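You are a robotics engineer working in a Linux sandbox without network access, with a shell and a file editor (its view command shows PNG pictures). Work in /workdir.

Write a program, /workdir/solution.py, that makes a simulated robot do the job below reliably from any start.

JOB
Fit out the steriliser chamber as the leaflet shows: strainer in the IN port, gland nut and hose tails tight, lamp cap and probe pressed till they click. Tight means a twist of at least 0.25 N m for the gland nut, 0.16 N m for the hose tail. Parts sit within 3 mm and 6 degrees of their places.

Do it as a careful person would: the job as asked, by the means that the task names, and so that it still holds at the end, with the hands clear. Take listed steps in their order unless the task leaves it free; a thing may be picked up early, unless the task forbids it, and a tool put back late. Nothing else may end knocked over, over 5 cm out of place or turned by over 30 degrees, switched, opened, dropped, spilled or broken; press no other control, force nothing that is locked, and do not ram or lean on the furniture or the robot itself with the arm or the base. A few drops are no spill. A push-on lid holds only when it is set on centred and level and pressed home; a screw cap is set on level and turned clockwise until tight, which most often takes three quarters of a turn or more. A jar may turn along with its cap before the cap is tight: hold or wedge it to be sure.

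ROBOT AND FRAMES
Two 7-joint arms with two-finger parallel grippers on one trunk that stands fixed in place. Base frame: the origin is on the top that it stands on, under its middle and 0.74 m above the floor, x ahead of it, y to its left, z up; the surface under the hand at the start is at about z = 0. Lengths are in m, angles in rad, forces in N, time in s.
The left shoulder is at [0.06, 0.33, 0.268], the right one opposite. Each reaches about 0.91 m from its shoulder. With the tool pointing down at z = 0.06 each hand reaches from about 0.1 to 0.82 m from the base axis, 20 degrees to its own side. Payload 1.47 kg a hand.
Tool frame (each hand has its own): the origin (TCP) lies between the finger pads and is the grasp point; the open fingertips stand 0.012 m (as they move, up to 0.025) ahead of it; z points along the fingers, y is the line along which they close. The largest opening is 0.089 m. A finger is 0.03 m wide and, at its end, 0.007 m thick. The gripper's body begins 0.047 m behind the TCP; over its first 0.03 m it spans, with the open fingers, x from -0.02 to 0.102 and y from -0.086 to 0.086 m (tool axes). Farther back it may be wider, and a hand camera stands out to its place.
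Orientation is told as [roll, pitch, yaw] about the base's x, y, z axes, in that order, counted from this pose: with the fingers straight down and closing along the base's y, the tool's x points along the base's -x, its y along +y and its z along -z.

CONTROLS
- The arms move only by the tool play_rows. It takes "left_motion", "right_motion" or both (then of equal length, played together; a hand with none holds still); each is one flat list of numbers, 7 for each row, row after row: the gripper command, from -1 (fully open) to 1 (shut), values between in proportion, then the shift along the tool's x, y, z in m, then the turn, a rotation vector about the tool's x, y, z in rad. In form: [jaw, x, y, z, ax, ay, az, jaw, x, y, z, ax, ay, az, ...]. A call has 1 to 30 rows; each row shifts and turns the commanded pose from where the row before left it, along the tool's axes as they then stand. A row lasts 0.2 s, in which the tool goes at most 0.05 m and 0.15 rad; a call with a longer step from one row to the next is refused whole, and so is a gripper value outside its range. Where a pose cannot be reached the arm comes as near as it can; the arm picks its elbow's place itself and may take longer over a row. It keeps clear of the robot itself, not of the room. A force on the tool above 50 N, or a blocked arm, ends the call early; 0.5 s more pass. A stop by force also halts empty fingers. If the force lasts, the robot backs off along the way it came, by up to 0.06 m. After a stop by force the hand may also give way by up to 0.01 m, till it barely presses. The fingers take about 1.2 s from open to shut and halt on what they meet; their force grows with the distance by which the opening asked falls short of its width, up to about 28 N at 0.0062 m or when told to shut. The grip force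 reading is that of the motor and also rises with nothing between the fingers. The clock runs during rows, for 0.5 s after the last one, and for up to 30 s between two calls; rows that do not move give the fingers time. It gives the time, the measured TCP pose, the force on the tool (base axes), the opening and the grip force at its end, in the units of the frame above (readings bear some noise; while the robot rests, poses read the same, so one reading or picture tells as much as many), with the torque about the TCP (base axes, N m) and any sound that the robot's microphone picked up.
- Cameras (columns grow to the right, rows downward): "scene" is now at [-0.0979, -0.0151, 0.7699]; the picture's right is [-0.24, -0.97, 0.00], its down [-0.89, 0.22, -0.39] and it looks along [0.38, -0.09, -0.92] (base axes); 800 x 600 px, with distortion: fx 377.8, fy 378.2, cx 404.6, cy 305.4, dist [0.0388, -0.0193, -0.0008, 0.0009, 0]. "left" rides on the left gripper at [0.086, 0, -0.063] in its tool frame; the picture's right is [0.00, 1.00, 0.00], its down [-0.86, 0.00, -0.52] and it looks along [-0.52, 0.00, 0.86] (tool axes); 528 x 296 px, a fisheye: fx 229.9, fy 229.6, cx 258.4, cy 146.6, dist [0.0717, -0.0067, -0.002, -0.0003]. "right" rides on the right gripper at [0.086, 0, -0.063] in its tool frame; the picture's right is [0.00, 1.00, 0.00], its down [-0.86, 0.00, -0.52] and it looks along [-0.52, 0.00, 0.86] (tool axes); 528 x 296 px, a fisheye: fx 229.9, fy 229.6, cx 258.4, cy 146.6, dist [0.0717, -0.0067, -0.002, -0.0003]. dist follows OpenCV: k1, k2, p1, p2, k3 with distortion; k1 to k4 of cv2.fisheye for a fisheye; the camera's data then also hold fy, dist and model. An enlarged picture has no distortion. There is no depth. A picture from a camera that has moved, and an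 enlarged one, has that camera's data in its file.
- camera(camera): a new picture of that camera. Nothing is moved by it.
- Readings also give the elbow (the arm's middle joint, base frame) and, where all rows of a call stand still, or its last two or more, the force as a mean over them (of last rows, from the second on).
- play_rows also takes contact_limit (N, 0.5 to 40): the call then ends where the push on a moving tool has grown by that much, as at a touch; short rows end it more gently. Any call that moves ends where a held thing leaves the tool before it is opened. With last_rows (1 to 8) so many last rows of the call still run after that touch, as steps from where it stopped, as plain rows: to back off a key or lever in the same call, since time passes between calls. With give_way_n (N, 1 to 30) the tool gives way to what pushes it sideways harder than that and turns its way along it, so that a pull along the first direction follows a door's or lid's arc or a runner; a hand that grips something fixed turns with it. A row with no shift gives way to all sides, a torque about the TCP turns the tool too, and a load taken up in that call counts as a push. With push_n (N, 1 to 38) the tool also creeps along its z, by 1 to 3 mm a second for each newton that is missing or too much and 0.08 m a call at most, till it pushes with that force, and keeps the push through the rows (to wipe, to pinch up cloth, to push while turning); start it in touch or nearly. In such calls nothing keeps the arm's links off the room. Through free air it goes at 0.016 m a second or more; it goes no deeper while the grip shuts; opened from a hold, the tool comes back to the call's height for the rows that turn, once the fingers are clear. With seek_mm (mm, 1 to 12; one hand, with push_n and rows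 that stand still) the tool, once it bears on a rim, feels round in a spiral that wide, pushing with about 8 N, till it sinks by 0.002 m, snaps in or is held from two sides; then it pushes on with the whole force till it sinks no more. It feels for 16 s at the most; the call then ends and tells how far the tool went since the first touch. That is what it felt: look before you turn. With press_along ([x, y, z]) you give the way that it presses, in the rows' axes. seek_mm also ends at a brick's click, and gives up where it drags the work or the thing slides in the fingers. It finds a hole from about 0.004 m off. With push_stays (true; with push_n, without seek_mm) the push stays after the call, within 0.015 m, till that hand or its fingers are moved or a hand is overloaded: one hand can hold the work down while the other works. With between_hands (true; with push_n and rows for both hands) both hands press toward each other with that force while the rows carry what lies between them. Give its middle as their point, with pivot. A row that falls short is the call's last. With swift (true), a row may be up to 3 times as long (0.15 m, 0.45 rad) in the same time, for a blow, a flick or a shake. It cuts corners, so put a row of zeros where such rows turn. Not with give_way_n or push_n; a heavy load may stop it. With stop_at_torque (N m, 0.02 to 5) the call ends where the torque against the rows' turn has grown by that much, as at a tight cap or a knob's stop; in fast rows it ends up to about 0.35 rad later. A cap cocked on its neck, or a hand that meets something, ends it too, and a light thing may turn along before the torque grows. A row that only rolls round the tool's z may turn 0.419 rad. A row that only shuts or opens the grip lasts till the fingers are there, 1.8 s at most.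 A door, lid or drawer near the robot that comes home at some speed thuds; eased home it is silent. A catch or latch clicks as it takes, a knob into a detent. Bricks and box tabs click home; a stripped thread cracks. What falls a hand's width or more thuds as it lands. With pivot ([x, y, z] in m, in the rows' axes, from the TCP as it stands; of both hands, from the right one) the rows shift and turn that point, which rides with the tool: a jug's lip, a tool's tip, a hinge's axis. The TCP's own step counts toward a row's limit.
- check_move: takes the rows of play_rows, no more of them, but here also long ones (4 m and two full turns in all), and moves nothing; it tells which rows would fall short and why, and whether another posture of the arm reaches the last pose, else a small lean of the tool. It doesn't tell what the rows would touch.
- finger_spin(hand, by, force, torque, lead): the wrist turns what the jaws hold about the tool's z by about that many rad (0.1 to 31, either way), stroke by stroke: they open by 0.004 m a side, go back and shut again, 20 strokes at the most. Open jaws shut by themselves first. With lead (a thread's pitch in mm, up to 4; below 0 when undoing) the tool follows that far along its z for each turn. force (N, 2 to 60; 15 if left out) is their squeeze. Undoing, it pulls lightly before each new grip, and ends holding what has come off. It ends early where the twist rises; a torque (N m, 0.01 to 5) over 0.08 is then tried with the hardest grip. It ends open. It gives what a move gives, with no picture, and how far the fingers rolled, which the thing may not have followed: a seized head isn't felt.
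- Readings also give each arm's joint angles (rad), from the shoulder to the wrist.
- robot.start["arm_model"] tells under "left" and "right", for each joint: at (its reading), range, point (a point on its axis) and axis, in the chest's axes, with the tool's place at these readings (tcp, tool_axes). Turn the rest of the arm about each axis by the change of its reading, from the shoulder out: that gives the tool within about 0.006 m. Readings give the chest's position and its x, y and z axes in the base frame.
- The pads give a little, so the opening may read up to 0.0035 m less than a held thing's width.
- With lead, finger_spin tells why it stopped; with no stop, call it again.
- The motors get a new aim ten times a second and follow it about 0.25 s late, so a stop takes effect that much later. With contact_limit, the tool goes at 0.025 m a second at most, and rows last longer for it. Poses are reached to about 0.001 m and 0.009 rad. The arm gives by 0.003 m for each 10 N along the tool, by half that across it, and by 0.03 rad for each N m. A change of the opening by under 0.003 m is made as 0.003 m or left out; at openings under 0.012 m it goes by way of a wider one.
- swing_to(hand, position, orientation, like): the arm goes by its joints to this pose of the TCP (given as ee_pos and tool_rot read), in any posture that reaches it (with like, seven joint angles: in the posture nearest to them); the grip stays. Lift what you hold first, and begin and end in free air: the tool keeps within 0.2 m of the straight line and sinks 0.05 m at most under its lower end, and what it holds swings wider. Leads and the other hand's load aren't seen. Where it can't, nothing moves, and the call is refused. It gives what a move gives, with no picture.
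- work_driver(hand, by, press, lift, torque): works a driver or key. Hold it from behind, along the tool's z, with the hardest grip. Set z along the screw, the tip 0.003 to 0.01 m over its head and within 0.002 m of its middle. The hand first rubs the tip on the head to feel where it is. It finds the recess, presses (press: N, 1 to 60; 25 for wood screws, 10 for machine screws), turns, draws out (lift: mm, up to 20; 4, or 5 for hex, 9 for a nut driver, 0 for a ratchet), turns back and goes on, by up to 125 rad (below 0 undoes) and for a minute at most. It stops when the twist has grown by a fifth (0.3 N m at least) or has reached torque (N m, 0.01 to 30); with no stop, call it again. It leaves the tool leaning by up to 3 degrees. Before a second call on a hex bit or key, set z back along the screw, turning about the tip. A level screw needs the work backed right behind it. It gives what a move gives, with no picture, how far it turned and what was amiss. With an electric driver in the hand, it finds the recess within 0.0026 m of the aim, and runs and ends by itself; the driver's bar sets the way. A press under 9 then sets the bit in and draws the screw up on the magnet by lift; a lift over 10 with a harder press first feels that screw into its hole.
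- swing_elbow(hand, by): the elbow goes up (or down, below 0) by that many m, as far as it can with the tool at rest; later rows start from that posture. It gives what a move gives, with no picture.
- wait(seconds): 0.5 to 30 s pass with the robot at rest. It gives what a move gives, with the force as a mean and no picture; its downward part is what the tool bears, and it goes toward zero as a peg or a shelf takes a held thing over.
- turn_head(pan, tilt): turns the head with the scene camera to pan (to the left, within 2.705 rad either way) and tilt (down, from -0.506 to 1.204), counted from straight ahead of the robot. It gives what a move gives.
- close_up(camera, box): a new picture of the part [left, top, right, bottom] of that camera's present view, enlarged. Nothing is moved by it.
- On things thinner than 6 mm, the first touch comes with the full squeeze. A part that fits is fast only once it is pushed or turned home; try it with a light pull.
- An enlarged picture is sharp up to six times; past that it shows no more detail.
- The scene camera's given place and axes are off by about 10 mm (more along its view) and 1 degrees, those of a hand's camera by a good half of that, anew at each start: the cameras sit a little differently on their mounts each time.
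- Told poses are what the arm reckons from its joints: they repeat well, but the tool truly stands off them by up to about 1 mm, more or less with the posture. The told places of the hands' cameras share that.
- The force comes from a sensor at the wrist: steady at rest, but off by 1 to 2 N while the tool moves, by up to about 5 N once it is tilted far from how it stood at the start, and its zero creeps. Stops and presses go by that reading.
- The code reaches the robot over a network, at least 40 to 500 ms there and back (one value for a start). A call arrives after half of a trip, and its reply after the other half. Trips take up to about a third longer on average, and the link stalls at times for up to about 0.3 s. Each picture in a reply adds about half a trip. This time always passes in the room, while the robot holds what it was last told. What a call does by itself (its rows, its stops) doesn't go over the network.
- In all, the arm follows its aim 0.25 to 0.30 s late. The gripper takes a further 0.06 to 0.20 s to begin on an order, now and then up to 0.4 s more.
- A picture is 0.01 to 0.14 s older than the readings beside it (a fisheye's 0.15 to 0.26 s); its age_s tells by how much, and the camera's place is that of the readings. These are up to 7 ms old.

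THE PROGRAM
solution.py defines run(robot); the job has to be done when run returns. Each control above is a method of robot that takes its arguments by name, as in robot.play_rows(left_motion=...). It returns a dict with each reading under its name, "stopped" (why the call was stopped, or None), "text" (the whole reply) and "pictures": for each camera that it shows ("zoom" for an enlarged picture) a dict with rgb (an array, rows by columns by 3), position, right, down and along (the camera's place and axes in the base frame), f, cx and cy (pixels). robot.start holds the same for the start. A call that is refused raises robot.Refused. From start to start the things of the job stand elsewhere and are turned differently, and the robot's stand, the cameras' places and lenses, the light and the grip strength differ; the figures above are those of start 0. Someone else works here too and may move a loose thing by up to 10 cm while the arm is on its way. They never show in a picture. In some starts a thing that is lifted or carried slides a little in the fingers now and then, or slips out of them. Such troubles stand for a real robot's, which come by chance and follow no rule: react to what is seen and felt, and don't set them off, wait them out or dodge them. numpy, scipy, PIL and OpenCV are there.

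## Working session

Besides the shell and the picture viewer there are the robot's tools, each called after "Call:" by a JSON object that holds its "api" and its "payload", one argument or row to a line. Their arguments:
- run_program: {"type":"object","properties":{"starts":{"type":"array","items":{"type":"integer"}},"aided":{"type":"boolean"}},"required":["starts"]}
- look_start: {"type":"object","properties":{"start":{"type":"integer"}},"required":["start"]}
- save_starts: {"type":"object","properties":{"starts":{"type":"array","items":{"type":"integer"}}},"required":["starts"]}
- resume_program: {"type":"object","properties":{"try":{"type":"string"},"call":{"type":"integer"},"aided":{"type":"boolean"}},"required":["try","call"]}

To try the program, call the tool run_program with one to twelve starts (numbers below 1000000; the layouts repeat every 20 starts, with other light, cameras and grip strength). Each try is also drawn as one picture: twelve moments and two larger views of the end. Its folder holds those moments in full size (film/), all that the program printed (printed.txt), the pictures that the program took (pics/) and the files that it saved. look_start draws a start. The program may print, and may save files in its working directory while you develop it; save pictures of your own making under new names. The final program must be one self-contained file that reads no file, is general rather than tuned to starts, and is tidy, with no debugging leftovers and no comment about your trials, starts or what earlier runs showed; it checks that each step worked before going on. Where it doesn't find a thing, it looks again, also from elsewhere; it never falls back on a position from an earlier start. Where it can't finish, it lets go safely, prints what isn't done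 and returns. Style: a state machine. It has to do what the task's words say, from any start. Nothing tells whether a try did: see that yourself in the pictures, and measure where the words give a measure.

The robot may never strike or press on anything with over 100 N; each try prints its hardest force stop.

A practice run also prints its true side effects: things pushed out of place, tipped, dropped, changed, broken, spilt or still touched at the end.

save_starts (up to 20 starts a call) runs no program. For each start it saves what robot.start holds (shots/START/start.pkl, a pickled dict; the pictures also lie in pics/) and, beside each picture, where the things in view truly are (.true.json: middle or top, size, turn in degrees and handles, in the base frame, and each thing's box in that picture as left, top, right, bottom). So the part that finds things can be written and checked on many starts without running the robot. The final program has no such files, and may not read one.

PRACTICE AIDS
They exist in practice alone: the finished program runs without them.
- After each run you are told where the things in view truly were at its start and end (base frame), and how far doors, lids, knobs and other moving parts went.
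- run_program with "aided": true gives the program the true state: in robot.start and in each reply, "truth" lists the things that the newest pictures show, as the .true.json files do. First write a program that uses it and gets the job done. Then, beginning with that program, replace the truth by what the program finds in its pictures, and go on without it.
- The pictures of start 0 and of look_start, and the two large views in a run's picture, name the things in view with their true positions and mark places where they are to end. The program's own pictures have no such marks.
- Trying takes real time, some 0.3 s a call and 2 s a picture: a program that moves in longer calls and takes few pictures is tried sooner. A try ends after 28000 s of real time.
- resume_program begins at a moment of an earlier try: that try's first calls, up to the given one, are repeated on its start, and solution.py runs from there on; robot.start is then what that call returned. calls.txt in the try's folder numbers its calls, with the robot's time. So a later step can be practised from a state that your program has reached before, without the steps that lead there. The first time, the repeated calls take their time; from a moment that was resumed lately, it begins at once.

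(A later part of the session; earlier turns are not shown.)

```bash
cd /workdir; cat src/d_models.py src/e_vision.py
```

```text
# ---------------------------------------------------------------- the robot's and the job's things

FULL_OPENING = 0.0888
CAMERA_TILT = math.radians(31.1)
CAMERA_MOUNT = pose([0.086, 0, -0.063], about_y(-CAMERA_TILT) @ about_z(np.pi / 2))


def fingertip(opening):
    """How far the fingertips stand ahead of the TCP; they swing on 55 mm links."""
    return math.sqrt(0.055 ** 2 - (opening / 2 - 0.008935) ** 2) - 0.030039


def finger_solids(opening):
    """Pad, plate and rib of both fingers."""
    half, tip = 500 * opening + 0.1, 1000 * fingertip(opening) - 0.2
    return [box((-wide, wide), (side * (half + inner), side * (half + outer)), (tip - 50, tip - short))
            for side in (-1, 1)
            for wide, inner, outer, short in ((14, 0, 1.8, 0.8), (15.2, 1.8, 7, 0), (8, 7, 14, 11.7))]


def hand_solids(opening):
    """Knuckles, body and wrist."""
    half, tip = 500 * opening, 1000 * fingertip(opening)
    wide = max(half + 44, 62)
    return [*(box((-15, 15), (side * (half + 3), side * (half + 32)), (tip - 60, tip - 37)) for side in (-1, 1)),
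            box((-14, 14), (-wide, wide), (-72, -28)), box((-22, 22), (-52, 52), (-85, -47)),
            box((-37, 37), (-52, 52), (-155, -80)), box((-57, -33), (-22, 22), (-122, -82)),
            lathe([(-190, 40), (-155, 40)])]


CAMERA_SOLIDS = [box((74, 110), (-15, 15), (-104, -60)), box((35, 80), (-15, 15), (-130, -92))]
ARM_FOOT = [lathe([(0, 65), (12, 65)]), lathe([(12, 50), (150, 50)]), lathe([(150, 90), (330, 90)]),
            box((-115, -40), (-30, 30), (0, 60))]
MAST = [lathe([(0, 53), (52, 53)]), lathe([(52, 42), (85, 42)]), box((-95, 73), (-31, 31), (82, 102)),
        rod(vec(0, 0, 0.1), vec(-0.2, 0, 0.75), 0.027)]

NECK, IN_PORT, OUT_PORT, PROBE_PORT = (0, 0), (0, 0.080), (0, -0.080), (-0.058, 0)


def threaded_port(y, foot, top):
    return [lathe([(foot, 11.1), (top - 11.6, 11.1)], at=(0, y)),
            lathe([(top - 11.6, 9.9), (top, 9.6)], [(top - 30, 6.7), (top - 0.7, 6.7), (top, 7.5)], at=(0, y))]


CHAMBER = [box((-85, 50), (-115, 115), (0, 9)), lathe([(9, 32.4), (13, 32.4)]), lathe([(13, 24.9), (93, 24.9)]),
           lathe([(93, 16.5), (105, 16.3)], [(60, 11.75), (103.9, 11.75), (105, 13)]),
           *threaded_port(80, 9, 56), *threaded_port(-80, 49, 90),
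           lathe([(9, 8.9), (55, 8.9)], [(20, 3.6), (53.6, 3.6), (55, 5)], at=(-58, 0)),
           rod(vec(0, 0.02, 0.020), vec(0, 0.075, 0.020), 0.007), rod(vec(0, -0.02, 0.060), vec(0, -0.075, 0.060), 0.007),
           rod(vec(-0.02, 0, 0.0285), vec(-0.055, 0, 0.0285), 0.0035)]
LEAFLET = [Box(pose([-0.019, 0, 0.1315], about_y(0.52)), vec(0.002, 0.21, 0.1525))]
BLOCK = [box((-100, 100), (-28, 28), (0, 28))]
CARTON = [box((-75, 75), (-65, 65), (0, 115))]
LEVEL = np.pi / 2

# Colours are ranges of red against blue, of green against both, and of brightness, told from the chamber's white plate.
MAT = ((-0.5, -0.18), (-0.04, 0.03), (-2.0, -0.1))
BROWN = ((0.4, 0.75), (0.0, 0.1), (-1.4, -0.3))
CLEAR = ((-0.35, 0.4), (-0.03, 0.07), (-1.2, -0.3))
RED = ((0.7, 1.4), (-0.7, -0.42), (-2.0, -0.4))
BLUE = ((-1.45, -0.78), (-0.07, 0.08), (-2.0, -0.3))
PURPLE = ((-0.25, 0.1), (-0.16, -0.08), (-1.0, -0.1))
BLACK = ((-0.065, 0.03), (-0.03, 0.02), (-2.4, -0.85))
GREEN = ((-0.45, -0.04), (0.14, 0.6), (-2.0, -0.5))
GREY = ((-0.165, -0.095), (-0.03, 0.0), (-1.5, -0.5))
YELLOW = ((0.75, 1.8), (0.27, 0.7), (-1.3, 0.0))


@dataclass(eq=False)
class Kind:
    """A kind of part. Its frame lies under its middle as it stands in the chamber, with z up."""
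    name: str
    colour: tuple
    solids: list
    width: float        # across the place where it is gripped
    zone: tuple         # heights between which it may be gripped
    tip: float          # height of the fingertips in a grip from above
    leans: tuple        # angles from upright at which it can come to rest
    stands: bool = True
    squeeze: float = 0.009
    hole: float = 0.0   # how far from the middle of the block its hole lies

    @property
    def height(self):
        return max(solid.frame[2, 3] + solid.half[2] for solid in self.solids)

    @property
    def radius(self):
        return max(solid.half[0] for solid in self.solids)

    def core(self):
        """Points within its coloured body; a thin pin is bare metal."""
        return np.vstack([solid.frame[:3, 3] * 0.15 + solid.skin(0.005) * 0.85 for solid in self.solids if solid.half[0] > 0.003])

    def waist(self):
        """Points on its axis, one to the millimetre, wherever it is as wide as at its grip."""
        points = np.outer(np.arange(0, self.height, 0.001), UP)
        radii = [np.interp(solid.local(points)[1], *solid.outside.T, left=0, right=0) for solid in self.solids]
        return points[np.max(radii, 0) > self.width / 2 - 0.0008]

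    def span(self, grasp):
        """Its width between the pads, with the tool at this pose in its frame."""
        return self.height if abs(grasp[2, 1]) > 0.7 else self.width

    def lowest(self, frame):
        """The height of its lowest point at a pose."""
        heights, radii = np.vstack([solid.outside + [solid.frame[2, 3], 0] for solid in self.solids]).T
        return frame[2, 3] + (heights * frame[2, 2] - radii * length(frame[2, :2])).min()

    def middle(self, frame):
        return frame[..., :3, 3] + frame[..., :3, 2] * self.height / 2

    def resting(self, place, lean=0.0, bearing=0.0):
        """Its pose on a level surface, with its middle over the place and its top leaning toward the bearing."""
        bearing = bearing if math.sin(lean) > 0.1 else 0.0
        frame = pose(place, about_z(bearing) @ about_y(lean) @ about_z(np.pi)) @ pose(-UP * self.height / 2)
        return shifted(frame, UP * (place[2] - self.lowest(frame)))

    def rests(self, place, leans=None, bearings=None):
        """Its poses of rest over the place; by default all of them."""
        if bearings is None:
            bearings = np.linspace(0, 2 * np.pi, max(24, int(self.height / 0.003)), endpoint=False)
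        return [self.resting(place, lean, bearing) for lean in leans or self.leans
                for bearing in (bearings if math.sin(lean) > 0.1 else [0])]

    def settled(self, frame, floor=0.0):
        """The pose of rest that is nearest to the frame."""
        lean, bearing = attitude(frame)
        return self.resting([*self.middle(frame)[:2], floor], min(self.leans, key=lambda rest: abs(rest - lean)), bearing)


def attitude(frame):
    """How far the frame's z leans from upright, and toward which bearing."""
    return math.atan2(length(frame[:2, 2]), frame[2, 2]), math.atan2(frame[1, 2], frame[0, 2])


SLEEVE = Kind("quartz sleeve", CLEAR, [lathe([(0, 9.5), (2, 11), (100, 11)], [(100, 9)], opaque=False)],
              0.022, (0.08, 0.1), 0.0895, (0, LEVEL), stands=False, hole=0.075)
SEAL = Kind("sleeve seal", RED, [lathe([(0, 16.5), (8, 16.5)], [(0, 11.3), (7, 11.3), (8, 12.3)])],
            0.033, (0, 0.008), 0.002, (0, LEVEL), squeeze=0.013)
NUT = Kind("gland nut", BLUE, [lathe([(0, 24.6), (20, 24.6), (22, 23.8)],
                                     [(0, 18.5), (0.8, 17.6), (16.5, 17.6), (16.6, 11.6), (21.3, 11.6), (22, 12.4)])],
           0.050, (0, 0.022), 0.004, (0, LEVEL, np.pi))
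LAMP = Kind("purple lamp", PURPLE, [lathe([(0, 6.3), (1.3, 7.5), (98, 7.5), (117, 7.5), (118.4, 6.2)], [(118.4, 3.1)])],
            0.015, (0.1, 0.118), 0.105, (0, LEVEL), stands=False, hole=0.020)
CAP = Kind("lamp cap", BLACK, [lathe([(0, 14), (27.5, 14), (31, 10)], [(0, 11.3), (12, 11.3)])], 0.028, (0.002, 0.027), 0.008, (0, LEVEL, np.pi))
STRAINER = Kind("inlet strainer", GREEN, [lathe([(0, 5), (1, 6), (5, 6), (27, 6), (31, 6), (32, 5)])], 0.012, (0.018, 0.032), 0.021, (0, LEVEL))
TAIL = Kind("hose tail", GREY, [lathe([(0, 16), (19, 16)], [(0, 10.5), (12, 10.5)]), lathe([(19, 15.3), (23.5, 5.8)]),
                                lathe([(23.5, 6), (39.6, 6.35), (46, 5.4)], [(30, 4.45), (46, 4.45)])],
            0.032, (0, 0.019), 0.003, (0, LEVEL, 1.945))
PROBE = Kind("temperature probe", YELLOW, [lathe([(0, 1.7), (2, 2.95), (21, 2.95)]), lathe([(21, 9.4), (41.2, 9.4), (45, 7)])],
             0.019, (0.022, 0.043), 0.028, (LEVEL, 1.25, np.pi), stands=False)


@dataclass
class Step:
    """One step of the leaflet; the heights are those of the part's foot."""
    name: str
    kind: Kind
    place: tuple        # in the chamber's frame
    entry: float        # where it first meets the chamber
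    inside: float       # below this it is past the rim
    deep: float         # how far the fingers take it
    home: float         # where it ends
    press: bool = False
    torque: float = 0.0
    pitch: float = 0.0


STEPS = [Step("quartz sleeve in the neck", SLEEVE, NECK, 0.105, 0.095, 0.018, 0.018),
         Step("seal over the sleeve", SEAL, NECK, 0.118, 0.118, 0.112, 0.105),
         Step("gland nut tight", NUT, NECK, 0.118, 0.1045, 0.097, 0.097, torque=0.37, pitch=0.002),
         Step("lamp in the sleeve", LAMP, NECK, 0.119, 0.105, 0.022, 0.022),
         Step("lamp cap clicked on", CAP, NECK, 0.141, 0.132, 0.118, 0.118, press=True),
         Step("strainer in the IN port", STRAINER, IN_PORT, 0.056, 0.048, 0.0365, 0.034),
         Step("hose tail tight on IN", TAIL, IN_PORT, 0.066, 0.0545, 0.048, 0.048, torque=0.26, pitch=0.0015),
         Step("hose tail tight on OUT", TAIL, OUT_PORT, 0.090, 0.0885, 0.082, 0.082, torque=0.26, pitch=0.0015),
         Step("probe clicked in", PROBE, PROBE_PORT, 0.055, 0.051, 0.038, 0.034, press=True)]


def seat_of(step, chamber):
    return chamber @ pose([*step.place, step.home])


@dataclass(eq=False)
class Part:
    kind: Kind
    frame: np.ndarray = None
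    fitted: bool = False
    moves: int = 0      # how often it was set down on the table

    @property
    def upright(self):
        return self.frame[2, 2] > 0.7

    @property
    def inverted(self):
        return self.frame[2, 2] < -0.7

    @property
    def in_block(self):
        return self.upright and self.kind.hole > 0

    @property
    def middle(self):
        return self.kind.middle(self.frame)


# ---------------------------------------------------------------- pictures

def told_pose(picture):
    axes = np.array([picture["right"], picture["down"], picture["along"]], float).T
    return pose(picture["position"], turn(rotvec_of(axes)))


@dataclass
class Calibration:
    """How a camera sits on its mount, and the tones in which it shows white."""
    correction: np.ndarray = field(default_factory=lambda: np.eye(4))
    white: np.ndarray = field(default_factory=lambda: np.zeros(3))


class View:
    """A picture with its lens and its camera's corrected pose."""

    def __init__(self, picture, told, calibration):
        self.rgb = picture["rgb"]
        self.told, self.calibration = told, calibration
        self.frame = told @ calibration.correction
        self.focal = vec(picture["f"], picture.get("fy", picture["f"]))
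        self.centre = vec(picture["cx"], picture["cy"])
        self.model, self.dist = picture.get("model"), picture.get("dist")
        self.size = vec(*self.rgb.shape[1::-1])
        self.blockers = []
        self.filtered = {}

    @property
    def eye(self):
        return self.frame[:3, 3]

    def behind(self, solids):
        """The same view with more things that may hide others."""
        view = copy.copy(self)
        view.blockers = [*self.blockers, *solids]
        return view

    def lens(self, points):
        """Pixels of points given in the camera's frame."""
        flat = points[..., :2] / np.maximum(points[..., 2:], 1e-3)
        if self.model == "fisheye":
            angle = np.arctan2(length(points[..., :2]), points[..., 2])
            flat = unit(points[..., :2]) * (angle * np.polyval([*self.dist[::-1], 1], angle ** 2))[..., None]
        elif self.model == "radial":
            k1, k2, p1, p2, k3 = self.dist
            x, y = flat[..., 0], flat[..., 1]
            square = np.minimum(x * x + y * y, 2.5)
            scale = np.polyval([k3, k2, k1, 1], square)
            flat = np.stack([x * scale + 2 * p1 * x * y + p2 * (square + 2 * x * x),
                             y * scale + 2 * p2 * x * y + p1 * (square + 2 * y * y)], -1)
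        return flat * self.focal + self.centre

    def project(self, points):
        return self.lens((points - self.eye) @ self.frame[:3, :3])

    def shows(self, pixels, border=2):
        return ((pixels > border) & (pixels < self.size - 1 - border)).all(-1)

    def visible(self, points):
        shown = self.shows(self.project(points))
        shown[shown] = ~hidden(points[shown], self.eye, self.blockers)
        return shown

    def covered(self, solids):
        """1 at the pixels that one of the solids covers, else 0."""
        mask = np.zeros(self.rgb.shape[:2], np.uint8)
        for solid in solids:
            points = (solid.skin(max(solid.half.max() / 5, 0.004)) - self.eye) @ self.frame[:3, :3]
            if solid.opaque and (points[:, 2] > 0.01).any():
                pixels = np.clip(self.lens(points[points[:, 2] > 0.01]), -2e4, 2e4).astype(np.int32)
                cv2.fillConvexPoly(mask, cv2.convexHull(pixels), 1)
        return mask

    def tensor(self):
        """Edge strength, and edge direction as a doubled angle, at each pixel; the noise level is 1."""
        if "tensor" not in self.filtered:
            image = cv2.GaussianBlur(np.log(self.rgb.astype(np.float32) + 60), (0, 0), 1.0)
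            across, down = cv2.Sobel(image, -1, 1, 0), cv2.Sobel(image, -1, 0, 1)
            xx, yy, xy = (across * across).sum(2), (down * down).sum(2), (across * down).sum(2)
            noise = 4 * np.median(xx + yy) + 0.002
            self.filtered["tensor"] = np.dstack([xx + yy, xx - yy, 2 * xy]) / np.float32(noise)
        return self.filtered["tensor"]

    def directions(self, blur):
        """The direction of clear edges, blurred by about so many pixels."""
        blur = 1.3 ** round(math.log(max(blur, 0.5), 1.3))
        if blur not in self.filtered:
            tensor = self.tensor()
            self.filtered[blur] = cv2.GaussianBlur(tensor[..., 1:] / (tensor[..., :1] + 1), (0, 0), blur)
        return self.filtered[blur]

    def tones(self):
        """Red against blue, green against both, and brightness, at each pixel."""
        if "tones" not in self.filtered:
            red, green, blue = cv2.split(np.log(cv2.blur(self.rgb, (3, 3)).astype(np.float32) + 12))
            self.filtered["tones"] = np.dstack([red - blue, green - (red + blue) / 2, (red + green + blue) / 3])
        return self.filtered["tones"]

    def likeness(self, colour):
        """How well each pixel lies within the colour's ranges of tones, from 0 to 1."""
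        if colour not in self.filtered:
            low, high = np.transpose(colour) + self.calibration.white
            outside = np.maximum(np.maximum(low - self.tones(), self.tones() - high), 0) / vec(0.045, 0.03, 0.25)
            self.filtered[colour] = np.exp(-(outside ** 2).sum(2)).astype(np.float32)
        return self.filtered[colour]

    def at(self, image, points):
        """The values of an image of this view where the points appear."""
        return sample(image, self.project(points)[:, None])[:, 0]


def sample(image, pixels):
    pixels = pixels.astype(np.float32)
    rows = pixels.reshape(-1, pixels.shape[-2], 2)
    values = np.concatenate([cv2.remap(image, rows[i:i + 30000], None, cv2.INTER_LINEAR)
                             for i in range(0, len(rows), 30000)])
    return values.reshape(pixels.shape[:-1] + image.shape[2:])


class Outline:
    """The edges of some solids that a view should show when the solids stand at a pose in its camera's frame."""

    def __init__(self, view, solids, relative, spacing):
        self.view = view
        eye = inverse(relative)[:3, 3]
        points, tangents = map(np.vstack, zip(*(solid.edges(eye, spacing) for solid in solids)))
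        seen = apply(relative, points)
        pixels = view.lens(seen)
        along = view.lens(seen + 1e-4 * tangents @ relative[:3, :3].T) - pixels
        facing = ~hidden(points, eye, solids)
        keep = facing & view.shows(pixels, 4) & (seen[:, 2] > 0.02)
        keep[keep] = ~hidden(apply(view.frame, seen[keep]), view.eye, view.blockers)
        self.shown = keep.sum() / max(facing.sum(), 1)
        self.points, self.pixels = points[keep], pixels[keep]
        self.normals = unit(along[keep, ::-1] * vec(1, -1))
        self.doubled = np.c_[self.normals[:, 0] ** 2 - self.normals[:, 1] ** 2, 2 * self.normals.prod(1)]
        self.scale = view.focal[0] / np.abs(relative[2, 3])

    def agreement(self, relatives, blur):
        """How well the picture's edges run along the outline, from -1 to 1, at each of many poses."""
        if len(self.points) < 8:
            return np.zeros(len(relatives))
        values = sample(self.view.directions(blur * self.scale), self.view.lens(apply(relatives, self.points)))
        return (values * self.doubled).sum(-1).mean(-1) * min(self.shown / 0.7, 1)

    def match(self, reach):
        """Finds the picture's edge beside each point of the outline, and how much to trust it."""
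        self.targets, self.trust = self.pixels, np.zeros(len(self.points))
        if not len(self.points):
            return
        span = max(reach * self.scale, 1.5)
        offsets = np.linspace(-span, span, 2 * int(2 * span) + 1)
        tensor = sample(self.view.tensor(), self.pixels[:, None] + self.normals[:, None] * offsets[:, None])
        aligned = (tensor[..., 1:] * self.doubled[:, None]).sum(-1)
        strength = np.sqrt(np.maximum(tensor[..., 0] + aligned, 0) / 2)
        before, here, after = strength[:, :-2], strength[:, 1:-1], strength[:, 2:]
        quality = np.clip(aligned / (tensor[..., 0] + 2), 0, 1)[:, 1:-1] ** 3 * ((here >= before) & (here > after))
        merit = quality * here ** 0.5 * np.exp(-1.5 * (offsets[1:-1] / span) ** 2)
        pick = np.arange(len(merit)), merit.argmax(1)
        bend = np.minimum(before[pick] - 2 * here[pick] + after[pick], -1e-6)
        fine = np.clip((before[pick] - after[pick]) / bend / 2, -0.5, 0.5) * (offsets[1] - offsets[0])
        self.targets = self.pixels + self.normals * (offsets[1:-1][pick[1]] + fine)[:, None]
        self.trust = quality[pick]

    def misfit(self, relative):
        """Distance in m from each point of the outline to the edge that it was matched with."""
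        return ((self.view.lens(apply(relative, self.points)) - self.targets) * self.normals).sum(1) / self.scale


def refine(sightings, values, spread, reaches, spacing=0.002, prior=None):
    """Fits values to the edges in pictures; a sighting is (view, solids, values -> pose in the camera's frame).

    Returns the values and the share of the outline that lies on an edge of the picture."""
    values = np.array(values, float)
    prior = values.copy() if prior is None else prior
    for reach in reaches:
        outlines = [Outline(view, solids, relative(values), spacing) for view, solids, relative in sightings]
        for outline in outlines:
            outline.match(reach)
        trust = np.concatenate([outline.trust for outline in outlines])
        if len(trust) < 8:
            return values, 0.0

        def misfit(trial):
            return np.concatenate([o.misfit(s[2](trial)) for o, s in zip(outlines, sightings)])

        errors = misfit(values)
        slopes = np.array([misfit(values + 0.01 * step) - errors for step in np.diag(spread)]).T / 0.01
        change = np.zeros(len(values))
        for width in reach * vec(0.6, 0.4, 0.3, 0.25, 0.25):
            weight = trust / (1 + ((errors + slopes @ change) / width) ** 2) ** 2 * spacing / 0.01 / 0.0003 ** 2
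            change = np.linalg.solve(slopes.T @ (slopes * weight[:, None]) + np.eye(len(values)),
                                     (prior - values) / spread - slopes.T @ (weight * errors))
        values += change * spread
        errors += slopes @ change
    return values, float(np.mean(trust / (1 + (errors / (0.5 * reaches[-1])) ** 4)))


def nudge(values):
    """A small change of pose from three shifts and a rotation vector."""
    return pose(values[:3], turn(values[3:6]))


def standing(values):
    """The pose of a thing on the table from x, y and its turn."""
    return pose([values[0], values[1], 0], about_z(values[2]))


def spread_over(*halves, step):
    """Shifts on a grid, out to the given distance along each axis."""
    return grid(*[np.arange(-round(half / step), round(half / step) + 1) * step for half in halves])


def sweep(view, solids, frames, shifts, step, spacing=0.003, merit=None):
    """Tries each pose at all the shifts; returns each at the shift where its outline agrees best, the best first."""
    to_camera, results = inverse(view.frame), []
    for frame in frames:
        trials = shifted(frame, shifts)
        scores = Outline(view, solids, to_camera @ frame, spacing).agreement(to_camera @ trials, step / 2)
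        if merit:
            scores = scores + merit(trials)
        results.append((scores.max(), trials[scores.argmax()]))
    return [frame for _, frame in sorted(results, key=lambda result: -result[0])]
```

```bash
cd /workdir; cat src/h_plan.py
```

```text
# ---------------------------------------------------------------- choosing grips

SPINS = np.arange(24) * np.pi / 12
LEANING_TILTS = (0, -0.2, -0.35, -0.5, -0.62, 0.2, 0.35, 0.5)
TURNING_TILTS = (-1.02, 1.02, 0.56, -0.56, 0.72, -0.72, 1.12)
ACROSS_TILTS = tuple(side * (LEVEL + lean) for lean in (0, -0.25, 0.25, -0.5, 0.5) for side in (1, -1))


def grasp_frame(kind, frame, tilt, past_axis):
    """The tool's pose in the frame of a part that rests like the given one, leaning from its axis by the tilt.

    On a lying part, the deeper corner of the pads reaches so far past its axis."""
    rotation, tip = tool_rotation(0, tilt), fingertip(kind.width)
    if past_axis:
        point = vec(0, 0, tip - (past_axis - 0.0152 * abs(math.cos(tilt))) / abs(math.sin(tilt)))
        along = np.linspace(-0.03, 0.03, 121)
        on_pad = point + along[:, None] * rotation[2]
        touching = (np.abs(on_pad[:, 0]) < 0.014) & (on_pad[:, 2] < tip)
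        height = np.mean(kind.zone) - along[touching].mean()
    else:
        point = vec(-(0.012 if kind is SEAL else 0.008) * np.clip(tilt / 0.3, -1, 1), 0, tip)
        height = kind.tip if frame[2, 2] > 0 else kind.height - kind.zone[1] + 0.004
    if abs(tilt) < 1.3:
        corners = (np.array([[-0.0152, 0, tip], [0.0152, 0, tip]]) - point) @ rotation[2]
        height = max(height, 0.002 - corners.min())
    grasp = pose(UP * height - rotation @ point, rotation)
    return pose(UP * kind.height, FINGERS_DOWN) @ grasp if frame[2, 2] < -0.7 else grasp


def grips_on(frames, grasp):
    """The tool's poses for a grasp on a part at each of the frames, turned about the part's axis."""
    if abs(frames[0, 2, 2]) > 0.7:
        spins = SPINS
    else:
        spins = vec(0, -0.25, 0.25) + (0 if grasp[0, 2] < 0 else np.pi)
    return (frames[:, None] @ pose(np.zeros(3), about_z(spins)) @ grasp).reshape(-1, 4, 4)


def grips_by_ends(part):
    """The tool's poses with the two ends of a lying part between the pads."""
    kind = part.kind
    under = vec(*part.middle[:2], kind.lowest(part.frame) + min(0.004, kind.radius - 0.004))
    yaws = attitude(part.frame)[1] + np.add.outer([-LEVEL, LEVEL], [0, -0.2, 0.2]).ravel()
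    return np.array([pose(under + UP * 0.0152 * abs(tilt), tool_rotation(yaw, tilt)) @ pose([aside, 0, -fingertip(kind.height)])
                     for yaw, tilt, aside in grid(yaws, [0, -0.1, 0.1], np.linspace(-0.006, 0.006, 7))])


def grips_anywhere(part, tilt):
    """The tool's poses with some bit of a lying part's length between the pads."""
    kind = part.kind
    grasps = np.array([grasp_frame(kind, part.frame, tilt, depth) for depth in {min(kind.radius - 0.0015, 0.01), 0.0045}])
    changes = [pose(UP * slide, about_z(spin + np.pi * (tilt < 0)))
               for slide, spin in grid(np.linspace(min(0.03 - kind.height, -0.032), 0.02, 14), [0, -0.15, 0.15, -0.3, 0.3, -0.5, 0.5])]
    grasps = (np.array(changes)[:, None] @ grasps).reshape(-1, 4, 4)
    waist = apply(inverse(grasps), kind.waist)
    bite = ((np.abs(waist[..., 0]) < 0.013) & (waist[..., 2] < fingertip(kind.width) - 0.001)).sum(1)
    return part.frame @ grasps[bite >= 6]


def pushes_on(part, way):
    """The tool's poses with the lowest edge of the shut fingertips just behind a part that is to go that way, or in its hole."""
    kind, floor = part.kind, part.kind.lowest(part.frame)
    rotations = np.array([tool_rotation(yaw, tilt) for yaw, tilt in grid(SPINS[::2], [0, 0.35, -0.35, -0.6, 0.7, 0.9, 1.1])])
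    tips = hand_cloud(0)[0] @ rotations.transpose(0, 2, 1)
    edges = np.array([points[points[:, 2] < points[:, 2].min() + 0.001].mean(0) for points in tips])
    low, high = (pose(vec(*part.middle[:2], height) - edges, rotations) for height in (floor + 0.002, 2 * part.middle[2] - floor - 0.004))
    tools = np.vstack([low, high])
    for _ in range(20):
        touching = nearest(apply(tools, hand_cloud(0)[0]), placed(kind.solids, part.frame)) < 0.002
        tools[touching, :3, 3] -= 0.003 * way
    in_hole = (np.abs(rotations[:, 2, 2]) < 0.9) & (kind in (SEAL, NUT)) & (abs(part.frame[2, 2]) > 0.7)
    return np.vstack([tools[~touching], shifted(high[in_hole], -0.003 * way + UP * 0.001)])


@dataclass
class Reach:
    """A pose to work at, and the pose and posture above it that it is reached from."""
    cost: float
    tool: np.ndarray
    above: np.ndarray
    joints: np.ndarray


@dataclass
class Target:
    """Poses that a part may be put at, from how far above, and whether they lie in the chamber."""
    frames: np.ndarray
    rise: float
    fits: bool = False


@dataclass
class Plan:
    """How a part is to be moved: gripped and put at a target, or else shoved."""
    cost: float
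    arm: Arm
    opening: float
    take: Reach
    grasp: np.ndarray = None
    put: Reach = None
    target: Target = None
    shove: np.ndarray = None


class Planner:
    def __init__(self, world):
        self.world = world
        self.shunned = []       # (arm, pose, extra cost) where something went wrong

    def obstacles(self, arm, without):
        other = self.world.rig.other(arm)
        return self.world.things(without) + self.world.arm_solids(other, self.world.parking(other)[1])

    def best(self, arm, tools, opening, rise=None, without=None, after=None):
        """The cheapest of the poses, or None; it is reached from so far above, or else along the fingers."""
        if not len(tools):
            return None
        solids = self.obstacles(arm, without)
        ways = UP * 0.015 - 0.06 * tools[:, :3, 2] if rise is None else np.tile(UP * rise, (len(tools), 1))
        low, margin = arm.chain.solve(tools)
        high, high_margin = arm.chain.solve(shifted(tools, ways), low)
        margin = np.minimum(margin, high_margin)
        costs = np.where(margin > 0.03, 3 * np.maximum(0.4 - margin, 0), np.inf) + length(tools[:, :3, 3] - arm.chain.shoulder)
        costs += 0.12 * np.abs(high - (arm.joints if after is None else after)).max(1)
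        for who, frame, extra in self.shunned:
            if who is arm:
                near = length(tools[:, :3, 3] - frame[:3, 3]) < 0.03
                costs[near & (length(rotvec_of(tools[:, :3, :3] @ frame[:3, :3].T)) < 0.4)] += extra
        for share in (0, 0.4, 1):
            good = np.isfinite(costs)
            if not good.any():
                return None
            tips, rest, links = self.world.clearance(arm, shifted(tools, ways * share)[good],
                                                     (low + share * (high - low))[good], opening, solids)
            crowded = 100 * np.maximum(0.008 - tips, 0) + 60 * np.maximum(0.02 - rest, 0) + 20 * np.maximum(0.03 - links, 0)
            costs[good] += np.where((tips > 0.0008) & (rest > 0.004) & (links > 0), crowded / (1 + 3 * share), np.inf)
        i = costs.argmin()
        return Reach(costs[i], tools[i], shifted(tools[i], ways[i]), high[i]) if np.isfinite(costs[i]) else None

    @staticmethod
    def lift_for(part):
        """A part that stands in a hole has to come straight up."""
        return 0.075 if part.upright and part.frame[2, 3] > 0.003 else None

    def takes(self, part, tilts, frames=None):
        """Ways to take the part where it is, or at one of the frames: (extra cost, arm, grasp, opening, reach)."""
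        kind, frames = part.kind, part.frame[None] if frames is None else frames
        deep = None if abs(frames[0, 2, 2]) > 0.7 else min(kind.radius - 0.002, 0.013)
        choices = [(deep, 0.02, 0), (deep, 0.008, 0.6)] + ([(0.0055, 0.02, 1), (0.0055, 0.008, 1.6)] if deep else [])
        for arm in self.world.rig.arms:
            for rank, tilt in enumerate(tilts):
                for past_axis, play, worry in choices:
                    grasp = grasp_frame(kind, frames[0], tilt, past_axis)
                    take = self.best(arm, grips_on(frames, grasp), kind.width + play, self.lift_for(part), part)
                    if take:
                        yield worry + 0.1 * rank, arm, grasp, kind.width + play, take
                        break

    def tight_takes(self, part):
        """Less sure ways to take a lying part, for where it has little room round it."""
        kind, found = part.kind, []
        choices = [(grips_anywhere(part, side * (LEVEL + lean)), kind.width + 0.007)
                   for lean in np.arange(-4, 5) * 0.25 for side in (1, -1)]
        if kind.height < 0.06:
            choices.append((grips_by_ends(part), kind.height + 0.012))
        for arm in self.world.rig.arms:
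            for tools, opening in choices:
                tools = tools[self.world.room_for_hand(tools, opening, self.world.things(part)).min(0) > 0.0008]
                if take := self.best(arm, tools, opening, None, part):
                    found.append((2, arm, inverse(part.frame) @ take.tool, opening, take))
        return sorted(found, key=lambda way: way[-1].cost)[:6]

    def put(self, arm, part, grasp, target, after=None):
        return self.best(arm, grips_on(target.frames, grasp), part.kind.span(grasp) + 0.008, target.rise, part, after)

    def transfer(self, part, target, takes):
        """The best plan to put the part at the target after one of the takes, or None."""
        plans = []
        for worry, arm, grasp, opening, take in takes:
            put = self.put(arm, part, grasp, target, take.joints)
            if put:
                plans.append(Plan(worry + take.cost + put.cost, arm, opening, take, grasp, put, target))
        for plan in sorted(plans, key=lambda plan: plan.cost):
            arm, over_part = plan.arm, (plan.take.above, plan.take.joints)
            solids, load = self.obstacles(arm, part), load_cloud(part.kind, inverse(plan.grasp))
            span = part.kind.span(plan.grasp)
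            if (self.world.route(arm, self.world.parking(arm), over_part, plan.opening, solids)
                    and self.world.route(arm, over_part, (plan.put.above, plan.put.joints), span, solids, load)):
                return plan
        return None

    def free_spots(self, part, count):
        """Open places on the table, those near the part first."""
        spots = grid(np.arange(0.14, 0.5, 0.02), np.arange(-0.56, 0.44, 0.02), [0.0])
        spots = spots[np.min([length(spots[:, :2] - arm.chain.shoulder[:2]) for arm in self.world.rig.arms], 0) > 0.25]
        room = np.min([solid.distance(spots + UP * z) for solid in self.world.things(part) for z in (0.01, 0.08)], 0)
        if len(self.world.foreign):
            room = np.minimum(room, 0.02 + KDTree(self.world.foreign).query(spots)[0])
        room -= max(part.kind.height / 2 - 0.025, 0)
        costs = length(spots - part.middle) + 6 * np.maximum(0.12 - room, 0) + np.where(room < 0.05, np.inf, 0)
        chosen = []
        while len(chosen) < count and np.isfinite(costs.min()):
            chosen.append(spots[costs.argmin()])
            costs[length(spots - chosen[-1]) < 0.07] = np.inf
        return chosen

    def fitting(self, part, step):
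        """Straight into the chamber; a leaning hand may have to let a long part slide the last of its way."""
        if part.inverted or (part.kind.stands and not part.upright):
            return None
        tilts = TURNING_TILTS if not part.upright else (0,) if part.kind.stands else LEANING_TILTS
        for short in (0, 0.012) if step.entry - step.deep > 0.05 else (0,):
            seat = self.world.chamber @ pose([*step.place, step.deep + short])
            plan = self.transfer(part, Target(seat[None], step.entry - seat[2, 3] + 0.014, True), self.takes(part, tilts))
            if plan:
                return plan
        return None

    def standing_up(self, part):
        """Upright onto an open place."""
        spots = self.free_spots(part, 3) if part.kind.stands and not part.inverted else []
        tilts = LEANING_TILTS if part.upright else TURNING_TILTS
        return spots and self.transfer(part, Target(pose(spots), 0.05), self.takes(part, tilts))

    def laying_out(self, part):
        """Lying onto an open place, turned so that a leaning hand can take it; a part on its head may have to go as it is."""
        goals, spots = [], [] if part.upright else self.free_spots(part, 3)
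        for spot in spots:
            frames = np.array([part.kind.resting(spot, LEVEL, bearing) for bearing in SPINS[::2]])
            goals += [part.kind.settled(take.tool @ inverse(grasp))
                      for worry, _, grasp, _, take in self.takes(part, TURNING_TILTS[:2], frames) if worry + take.cost < 1.6]
        if not goals:
            return None
        target = Target(np.array(goals), 0.05)
        if part.inverted:
            aside = Target(np.array([part.kind.resting(spot, np.pi) for spot in spots]), 0.05)
            return (self.transfer(part, target, self.takes(part, TURNING_TILTS))
                    or self.transfer(part, aside, self.takes(part, LEANING_TILTS)))
        return self.transfer(part, target, self.takes(part, ACROSS_TILTS)) or self.transfer(part, target, self.tight_takes(part))

    def shoves(self, part):
        """Straight ways along which the part can slide to a more open place, the best first."""
        world, body, options = self.world, load_cloud(part.kind, part.frame), []
        solids, plate = world.things(part), CHAMBER[0].at(world.chamber)

        def room(place):
            above = place * [1, 1, 0] + np.outer([0.035, 0.1], UP)
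            return min((solid.distance(above) - [0, 0.03]).min() for solid in solids)
        for bearing in SPINS:
            shoves = [about_z(bearing)[:, 0] * far for far in (0.02, 0.035, 0.05, 0.07)]
            gains = [(room(part.middle + shove) - room(part.middle) - 0.1 * length(shove), shove) for shove in shoves
                     if abs((np.abs(plate.local(part.middle + shove)) - plate.half)[:2].max()) > 0.012
                     and nearest(body + np.linspace(0, shove, 8)[:, None] + UP * 0.001, solids).min() > -0.002]
            options += [option for option in gains if option[0] > 0.003]
        return [shove for _, shove in sorted(options, key=lambda option: -option[0])]

    def shoving(self, part):
        """Out into the open with the shut fingertips, for a part that cannot be gripped where it is."""
        solids = self.world.things(part)
        for shove in self.shoves(part):
            tools = pushes_on(part, unit(shove))
            for share in (0, 1, 0.3, 0.6):
                tips, rest = self.world.room_for_hand(shifted(tools, shove * share), 0.0, solids)
                tools = tools[(tips > 0.0008) & (rest > 0.004)]
            plans = [Plan(reach.cost, arm, 0.0, reach, shove=shove) for arm in self.world.rig.arms
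                     if (reach := self.best(arm, tools, 0.0, None, part))]
            if plans:
                return min(plans, key=lambda plan: plan.cost)
        return None

    def plan(self, part, step=None):
        """Into the chamber if that is easily done and a step is given, else first to a better place."""
        best, limit = None, np.inf
        ways = [lambda: step and self.fitting(part, step), lambda: self.standing_up(part), lambda: self.laying_out(part)]
        for way in ways:
            plan = way()
            if plan and plan.cost < limit:
                best, limit = plan, plan.cost - 1.2
            if best and (best.cost < 3 or part.moves > 1):
                break
        return best or (None if part.in_block else self.shoving(part))

    def hemmed_in(self, part):
        """Whether the parts that go in before this one would leave no easy way to take it."""
        first = [step.kind for step in STEPS].index(part.kind)
        built = [solid for step in STEPS[:first] for solid in placed(step.kind.solids, seat_of(step, self.world.chamber))]
        scenery, self.world.scenery = self.world.scenery, self.world.scenery + built
        try:
            tilts = LEANING_TILTS if part.upright else TURNING_TILTS + ACROSS_TILTS
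            return not any(worry + take.cost < 3 for worry, _, _, _, take in self.takes(part, tilts))
        finally:
            self.world.scenery = scenery
```

```bash
cd /workdir; cat src/j_scout.py; ls runs/044_start21 | grep -v cp_; head -5 runs/044_start21/calls.txt | cut -c1-300; cat runs/044_start21/printed.txt
```

```text
# ---------------------------------------------------------------- finding things on the table

CELL = 0.003
TABLE_X, TABLE_Y = np.arange(-0.09, 0.7, CELL), np.arange(-0.75, 0.55, CELL)
TABLE = grid(TABLE_X, TABLE_Y, [0.0])
COARSE, COARSE_SHAPE = grid(TABLE_X[::3], TABLE_Y[::3], [0.0]), (len(TABLE_X[::3]), -1)


def peaks(view, image, height, size, count):
    """Places on the table over which an image of the view is strongest, in patches of about that size."""
    chart = view.at(image, TABLE + UP * height).reshape(len(TABLE_X), -1)
    chart = ndimage.gaussian_filter(chart, size / 3 / CELL)
    tops = np.flatnonzero((chart == ndimage.maximum_filter(chart, int(size / CELL) | 1)) & (chart > 0.06))
    return TABLE[tops[np.argsort(-chart.flat[tops])[:count]]]


def find_standing(view, solids, places, yaws, reach, step, colour=None):
    """A large thing that stands within reach of one of the places; returns its pose and how well it is seen there."""
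    frames = [standing([*place[:2], yaw]) for place in places for yaw in yaws]
    if not frames:
        return None, 0.0
    core = 0.1 * solids[0].frame[:3, 3] + 0.9 * solids[0].skin(0.03)

    def tinted(trials):
        return sample(view.likeness(colour), view.project(apply(trials, core))).mean(-1) if colour else np.ones(len(trials))
    found = sweep(view, solids, frames, spread_over(*reach, 0, step=step), step, 2.5 * step, tinted)[0]
    values, _ = refine([(view, solids, lambda v: inverse(view.frame) @ standing(v))], [*found[:2, 3], yaw_of(found)],
                       vec(0.02, 0.02, 0.1), [2 * step, step, 0.003], 0.005)
    found, relative = standing(values), inverse(view.frame) @ standing(values)
    return found, Outline(view, solids, relative, 0.005).agreement(relative[None], 0.002)[0] * tinted(found[None])[0]


class Scout:
    """Finds the things on the table, with the scene camera and, where that is not enough, with the hands' cameras."""

    def __init__(self, world, eyes):
        self.world, self.rig, self.eyes = world, world.rig, eyes

    def clear_the_view(self):
        for arm in self.rig.arms:
            self.world.park(arm)
        return [solid for arm in self.rig.arms for solid in self.world.arm_solids(arm, arm.joints)[:4]]

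    def look_round(self):
        """A first look, which is exact enough to move the arms over the table."""
        world, rig = self.world, self.rig
        world.scenery = [box((0, 900), (-700, 600), (0, 150)), box((450, 900), (-500, 400), (0, 275))]
        self.clear_the_view()
        for pan in (0.0, -0.25, 0.25):
            rig.call("turn_head", pan=pan, tilt=1.1)
            view = rig.look()
            world.leaflet, leaflet = find_standing(view, LEAFLET, [(0.6, -0.05)], np.arange(-7, 8) * 0.04, (0.2, 0.33), 0.006)
            world.chamber, chamber = find_standing(view.behind(placed(LEAFLET, world.leaflet)), CHAMBER, [(0.32, -0.03)],
                                                   np.arange(-3, 4) * 0.06, (0.17, 0.3), 0.005)
            if min(leaflet, chamber) > RECOGNISED:
                rig.calibration.white = white_of(view, world.chamber)
                self.find_boxes(view)
                world.scenery += [box((0, 900), (-700, 600), (0, 50))]
                if world.block is not None:
                    world.scenery += placed([box((-110, 110), (-35, 35), (0, 130))], world.block)
                return
        raise Setback("the chamber and its leaflet are not to be seen")

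    def calibrate(self):
        """Finds how the scene camera sits, from the chamber whose place the hands have measured."""
        chamber = self.world.chamber
        self.rig.calibration = Calibration()
        view = self.rig.look(chamber[:3, 3] + UP * 0.04, 0.15)
        found = sweep(view, CHAMBER, [chamber], spread_over(0.054, 0.054, 0, step=0.003), 0.003, 0.004)[0]
        values, _ = refine([(view, CHAMBER, lambda v: inverse(view.told @ nudge(v)) @ chamber)],
                           np.r_[(chamber - found)[:3, 3] @ view.frame[:3, :3], 0, 0, 0], np.repeat([0.012, 0.017], 3),
                           [0.005, 0.003, 0.002, 0.001], prior=np.zeros(6))
        view.frame = view.told @ nudge(values)
        self.rig.calibration = Calibration(nudge(values), white_of(view, chamber))
        leaflet = self.world.leaflet
        self.world.leaflet, _ = find_standing(self.rig.look(), LEAFLET, [leaflet[:2, 3]],
                                              yaw_of(leaflet) + np.arange(-2, 3) * 0.03, (0.06, 0.06), 0.004)

    def find_boxes(self, view):
        """The wooden block and the carton."""
        view = view.behind(placed(LEAFLET, self.world.leaflet))
        brown = view.likeness(BROWN) * (1 - view.covered(view.blockers))
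        yaws = np.arange(0, np.pi, 0.07)
        carton, score = find_standing(view, CARTON, peaks(view, brown, 0.08, 0.15, 2), yaws, (0.06, 0.06), 0.006, BROWN)
        self.world.scenery = placed(CARTON, carton) if score > RECOGNISED else []
        view = view.behind(self.world.scenery)
        brown *= 1 - cv2.dilate(view.covered(self.world.scenery), np.ones((15, 15)))
        block, score = find_standing(view, BLOCK, peaks(view, brown, 0.028, 0.1, 3), yaws, (0.04, 0.04), 0.004, BROWN)
        self.world.block = block if score > RECOGNISED else None

    def sight(self, view, kinds):
        """All that looks like one of these kinds of part in an enlarged picture."""
        world, edges = self.world, view.tensor()[..., 0]
        busy = np.minimum(3 * cv2.GaussianBlur(edges / (edges + 4), (0, 0), 4), 1) * (1 - view.covered(view.blockers))
        sightings = []
        for kind in kinds:
            if kind.hole and world.block is not None:
                for spot in apply(world.block, np.array([[kind.hole, 0, 0.006], [-kind.hole, 0, 0.006]])):
                    if view.visible(spot[None] + UP * kind.height)[0]:
                        sightings.append(recognise(view.behind(placed(BLOCK, world.block)), kind, [kind.resting(spot)], 0.004))
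            if not kind.hole or kind in world.dropped:
                for spot in peaks(view, view.likeness(kind.colour) * busy, kind.radius, kind.width, 4):
                    spot[2] = world.floor(spot)
                    frames = [world.propped(kind, frame) for frame in kind.rests(spot, [LEVEL])] if kind.hole else kind.rests(spot)
                    sightings.append(recognise(view, kind, frames, 0.01 + kind.height / 4))
        view.filtered.clear()
        fixed = world.upright_things()
        return [sighting for sighting in sightings if sighting.score > 0.6 * RECOGNISED
                and nearest(apply(sighting.frame, sighting.kind.core)[None], fixed)[0] > -0.004]

    @staticmethod
    def assign(sightings, parts):
        """Gives each part the best sighting of its kind, and no place to two parts."""
        chosen = {}
        for sighting in sorted(sightings, key=lambda sighting: -sighting.score):
            waiting = [part for part in parts if part.kind is sighting.kind and part not in chosen]
            if waiting and not any(length((sighting.middle - other.middle)[:2]) < 0.7 * (sighting.kind.radius + other.kind.radius)
                                   for other in chosen.values()):
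                chosen[waiting[0]] = sighting
        for part in parts:
            part.frame = chosen[part].frame if part in chosen else None
        return chosen

    def overview(self):
        """Enlarged pictures of the whole table from the scene camera and from the parked hands."""
        world, rig = self.world, self.rig
        arms = self.clear_the_view()
        for arm in rig.arms:
            arm.grip(FULL_OPENING)
        self.find_boxes(rig.look())
        views = [rig.look(spot, 0.19).behind(arms) for spot in grid([0.12, 0.42], [-0.5, -0.23, 0.04, 0.31], [0.0])]
        views += [arm.look(vec(x, 0.5 * arm.chain.side, 0), 0.15) for arm in rig.arms for x in (0.07, 0.28)]
        return [view.behind(world.upright_things()) for view in views]

    def look_over(self, spot):
        """A picture of a spot from a hand above it, as steeply as can be, or None."""
        spot, fixed = vec(*spot[:2], self.world.floor(spot) + 0.008), self.world.upright_things()
        for tilt in (-0.3, 0.0, 0.3):
            options = [(reach, arm) for arm in self.rig.arms
                       if (reach := self.eyes.vantage(arm, spot, SPINS[::2], [tilt], 0.32, fixed))]
            for reach, arm in sorted(options, key=lambda option: option[0].cost):
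                try:
                    self.world.park(self.rig.other(arm))
                    self.world.travel(arm, reach.tool, reach.joints)
                    return arm.look(spot, 0.11).behind(fixed)
                except Unreachable:
                    continue
        return None

    def chart(self, views):
        """Notes where something else than the mat shows; returns how much each place calls for a closer look."""
        seen, bare = np.zeros((2, len(COARSE)), bool)
        solids = self.world.things()
        for view in views:
            visible = view.behind(solids).visible(COARSE)
            seen |= visible
            bare |= visible & (view.at(view.likeness(MAT), COARSE) > 0.3)
            view.filtered.clear()
        foreign = ndimage.binary_opening((seen & ~bare).reshape(COARSE_SHAPE), np.ones((2, 2))).ravel()
        self.world.foreign = COARSE[foreign]
        free = np.min([solid.distance(COARSE + UP * 0.015) for solid in solids], 0) > 0
        within = (np.abs(COARSE[:, 0] - 0.28) < 0.3) & (np.abs(COARSE[:, 1] + 0.1) < 0.55) & (COARSE[:, 0] < self.reach_x())
        likely = 1 + sum(10 * np.exp(-(length((COARSE - place)[:, :2]) / 0.12) ** 2) for place in self.world.dropped.values())
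        return np.where(seen, 0.01, 1.0) * free * within * ~foreign * likely

    def reach_x(self):
        """Nothing lies behind the leaflet."""
        across = (COARSE - self.world.leaflet[:3, 3]) @ self.world.leaflet[:3, 1]
        return np.where(np.abs(across) < 0.25, self.world.leaflet[0, 3] - 0.09, np.inf)

    def find_parts(self, needed):
        """Finds all loose parts, and searches on for the needed one; tells whether that one was found."""
        parts = [part for part in self.world.parts if not part.fitted]
        kinds = list(dict.fromkeys(part.kind for part in parts))
        views = self.overview()
        sightings = [sighting for view in views for sighting in self.sight(view, kinds)]
        chosen = self.assign(sightings, parts)
        calling = self.chart(views)
        for looks in range(20):
            doubtful = [sighting for sighting in chosen.values() if sighting.score < CERTAIN and not sighting.close]
            if doubtful:
                spot = doubtful[0].middle
            elif len(chosen) < len(parts) and (needed not in chosen or looks < 5):
                spot = COARSE[(ndimage.gaussian_filter(calling.reshape(COARSE_SHAPE), 4).ravel() * calling ** 0.5).argmax()]
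            else:
                break
            view, apart = self.look_over(spot), length((COARSE - spot)[:, :2])
            calling[(apart < 0.03) | (apart < 0.1) & (view.visible(COARSE + UP * 0.015) if view else True)] *= 0.005
            closer = self.sight(view, kinds) if view else doubtful[:1]
            for sighting in closer:
                sighting.close = True
            sightings = [sighting for sighting in sightings if not doubtful or length(sighting.middle - spot) > 0.03]
            sightings += [sighting for sighting in closer if sighting.score > RECOGNISED]
            chosen = self.assign(sightings, parts)
        return needed in chosen
calls.txt
film
film.png
log.txt
pics
pics.pkl
printed.txt
solution.py
1 0.2 s check_move
2 1.2 s play_rows
3 4.8 s swing_to
4 7.2 s swing_to
5 9.6 s swing_to
The chamber is fitted out.
```

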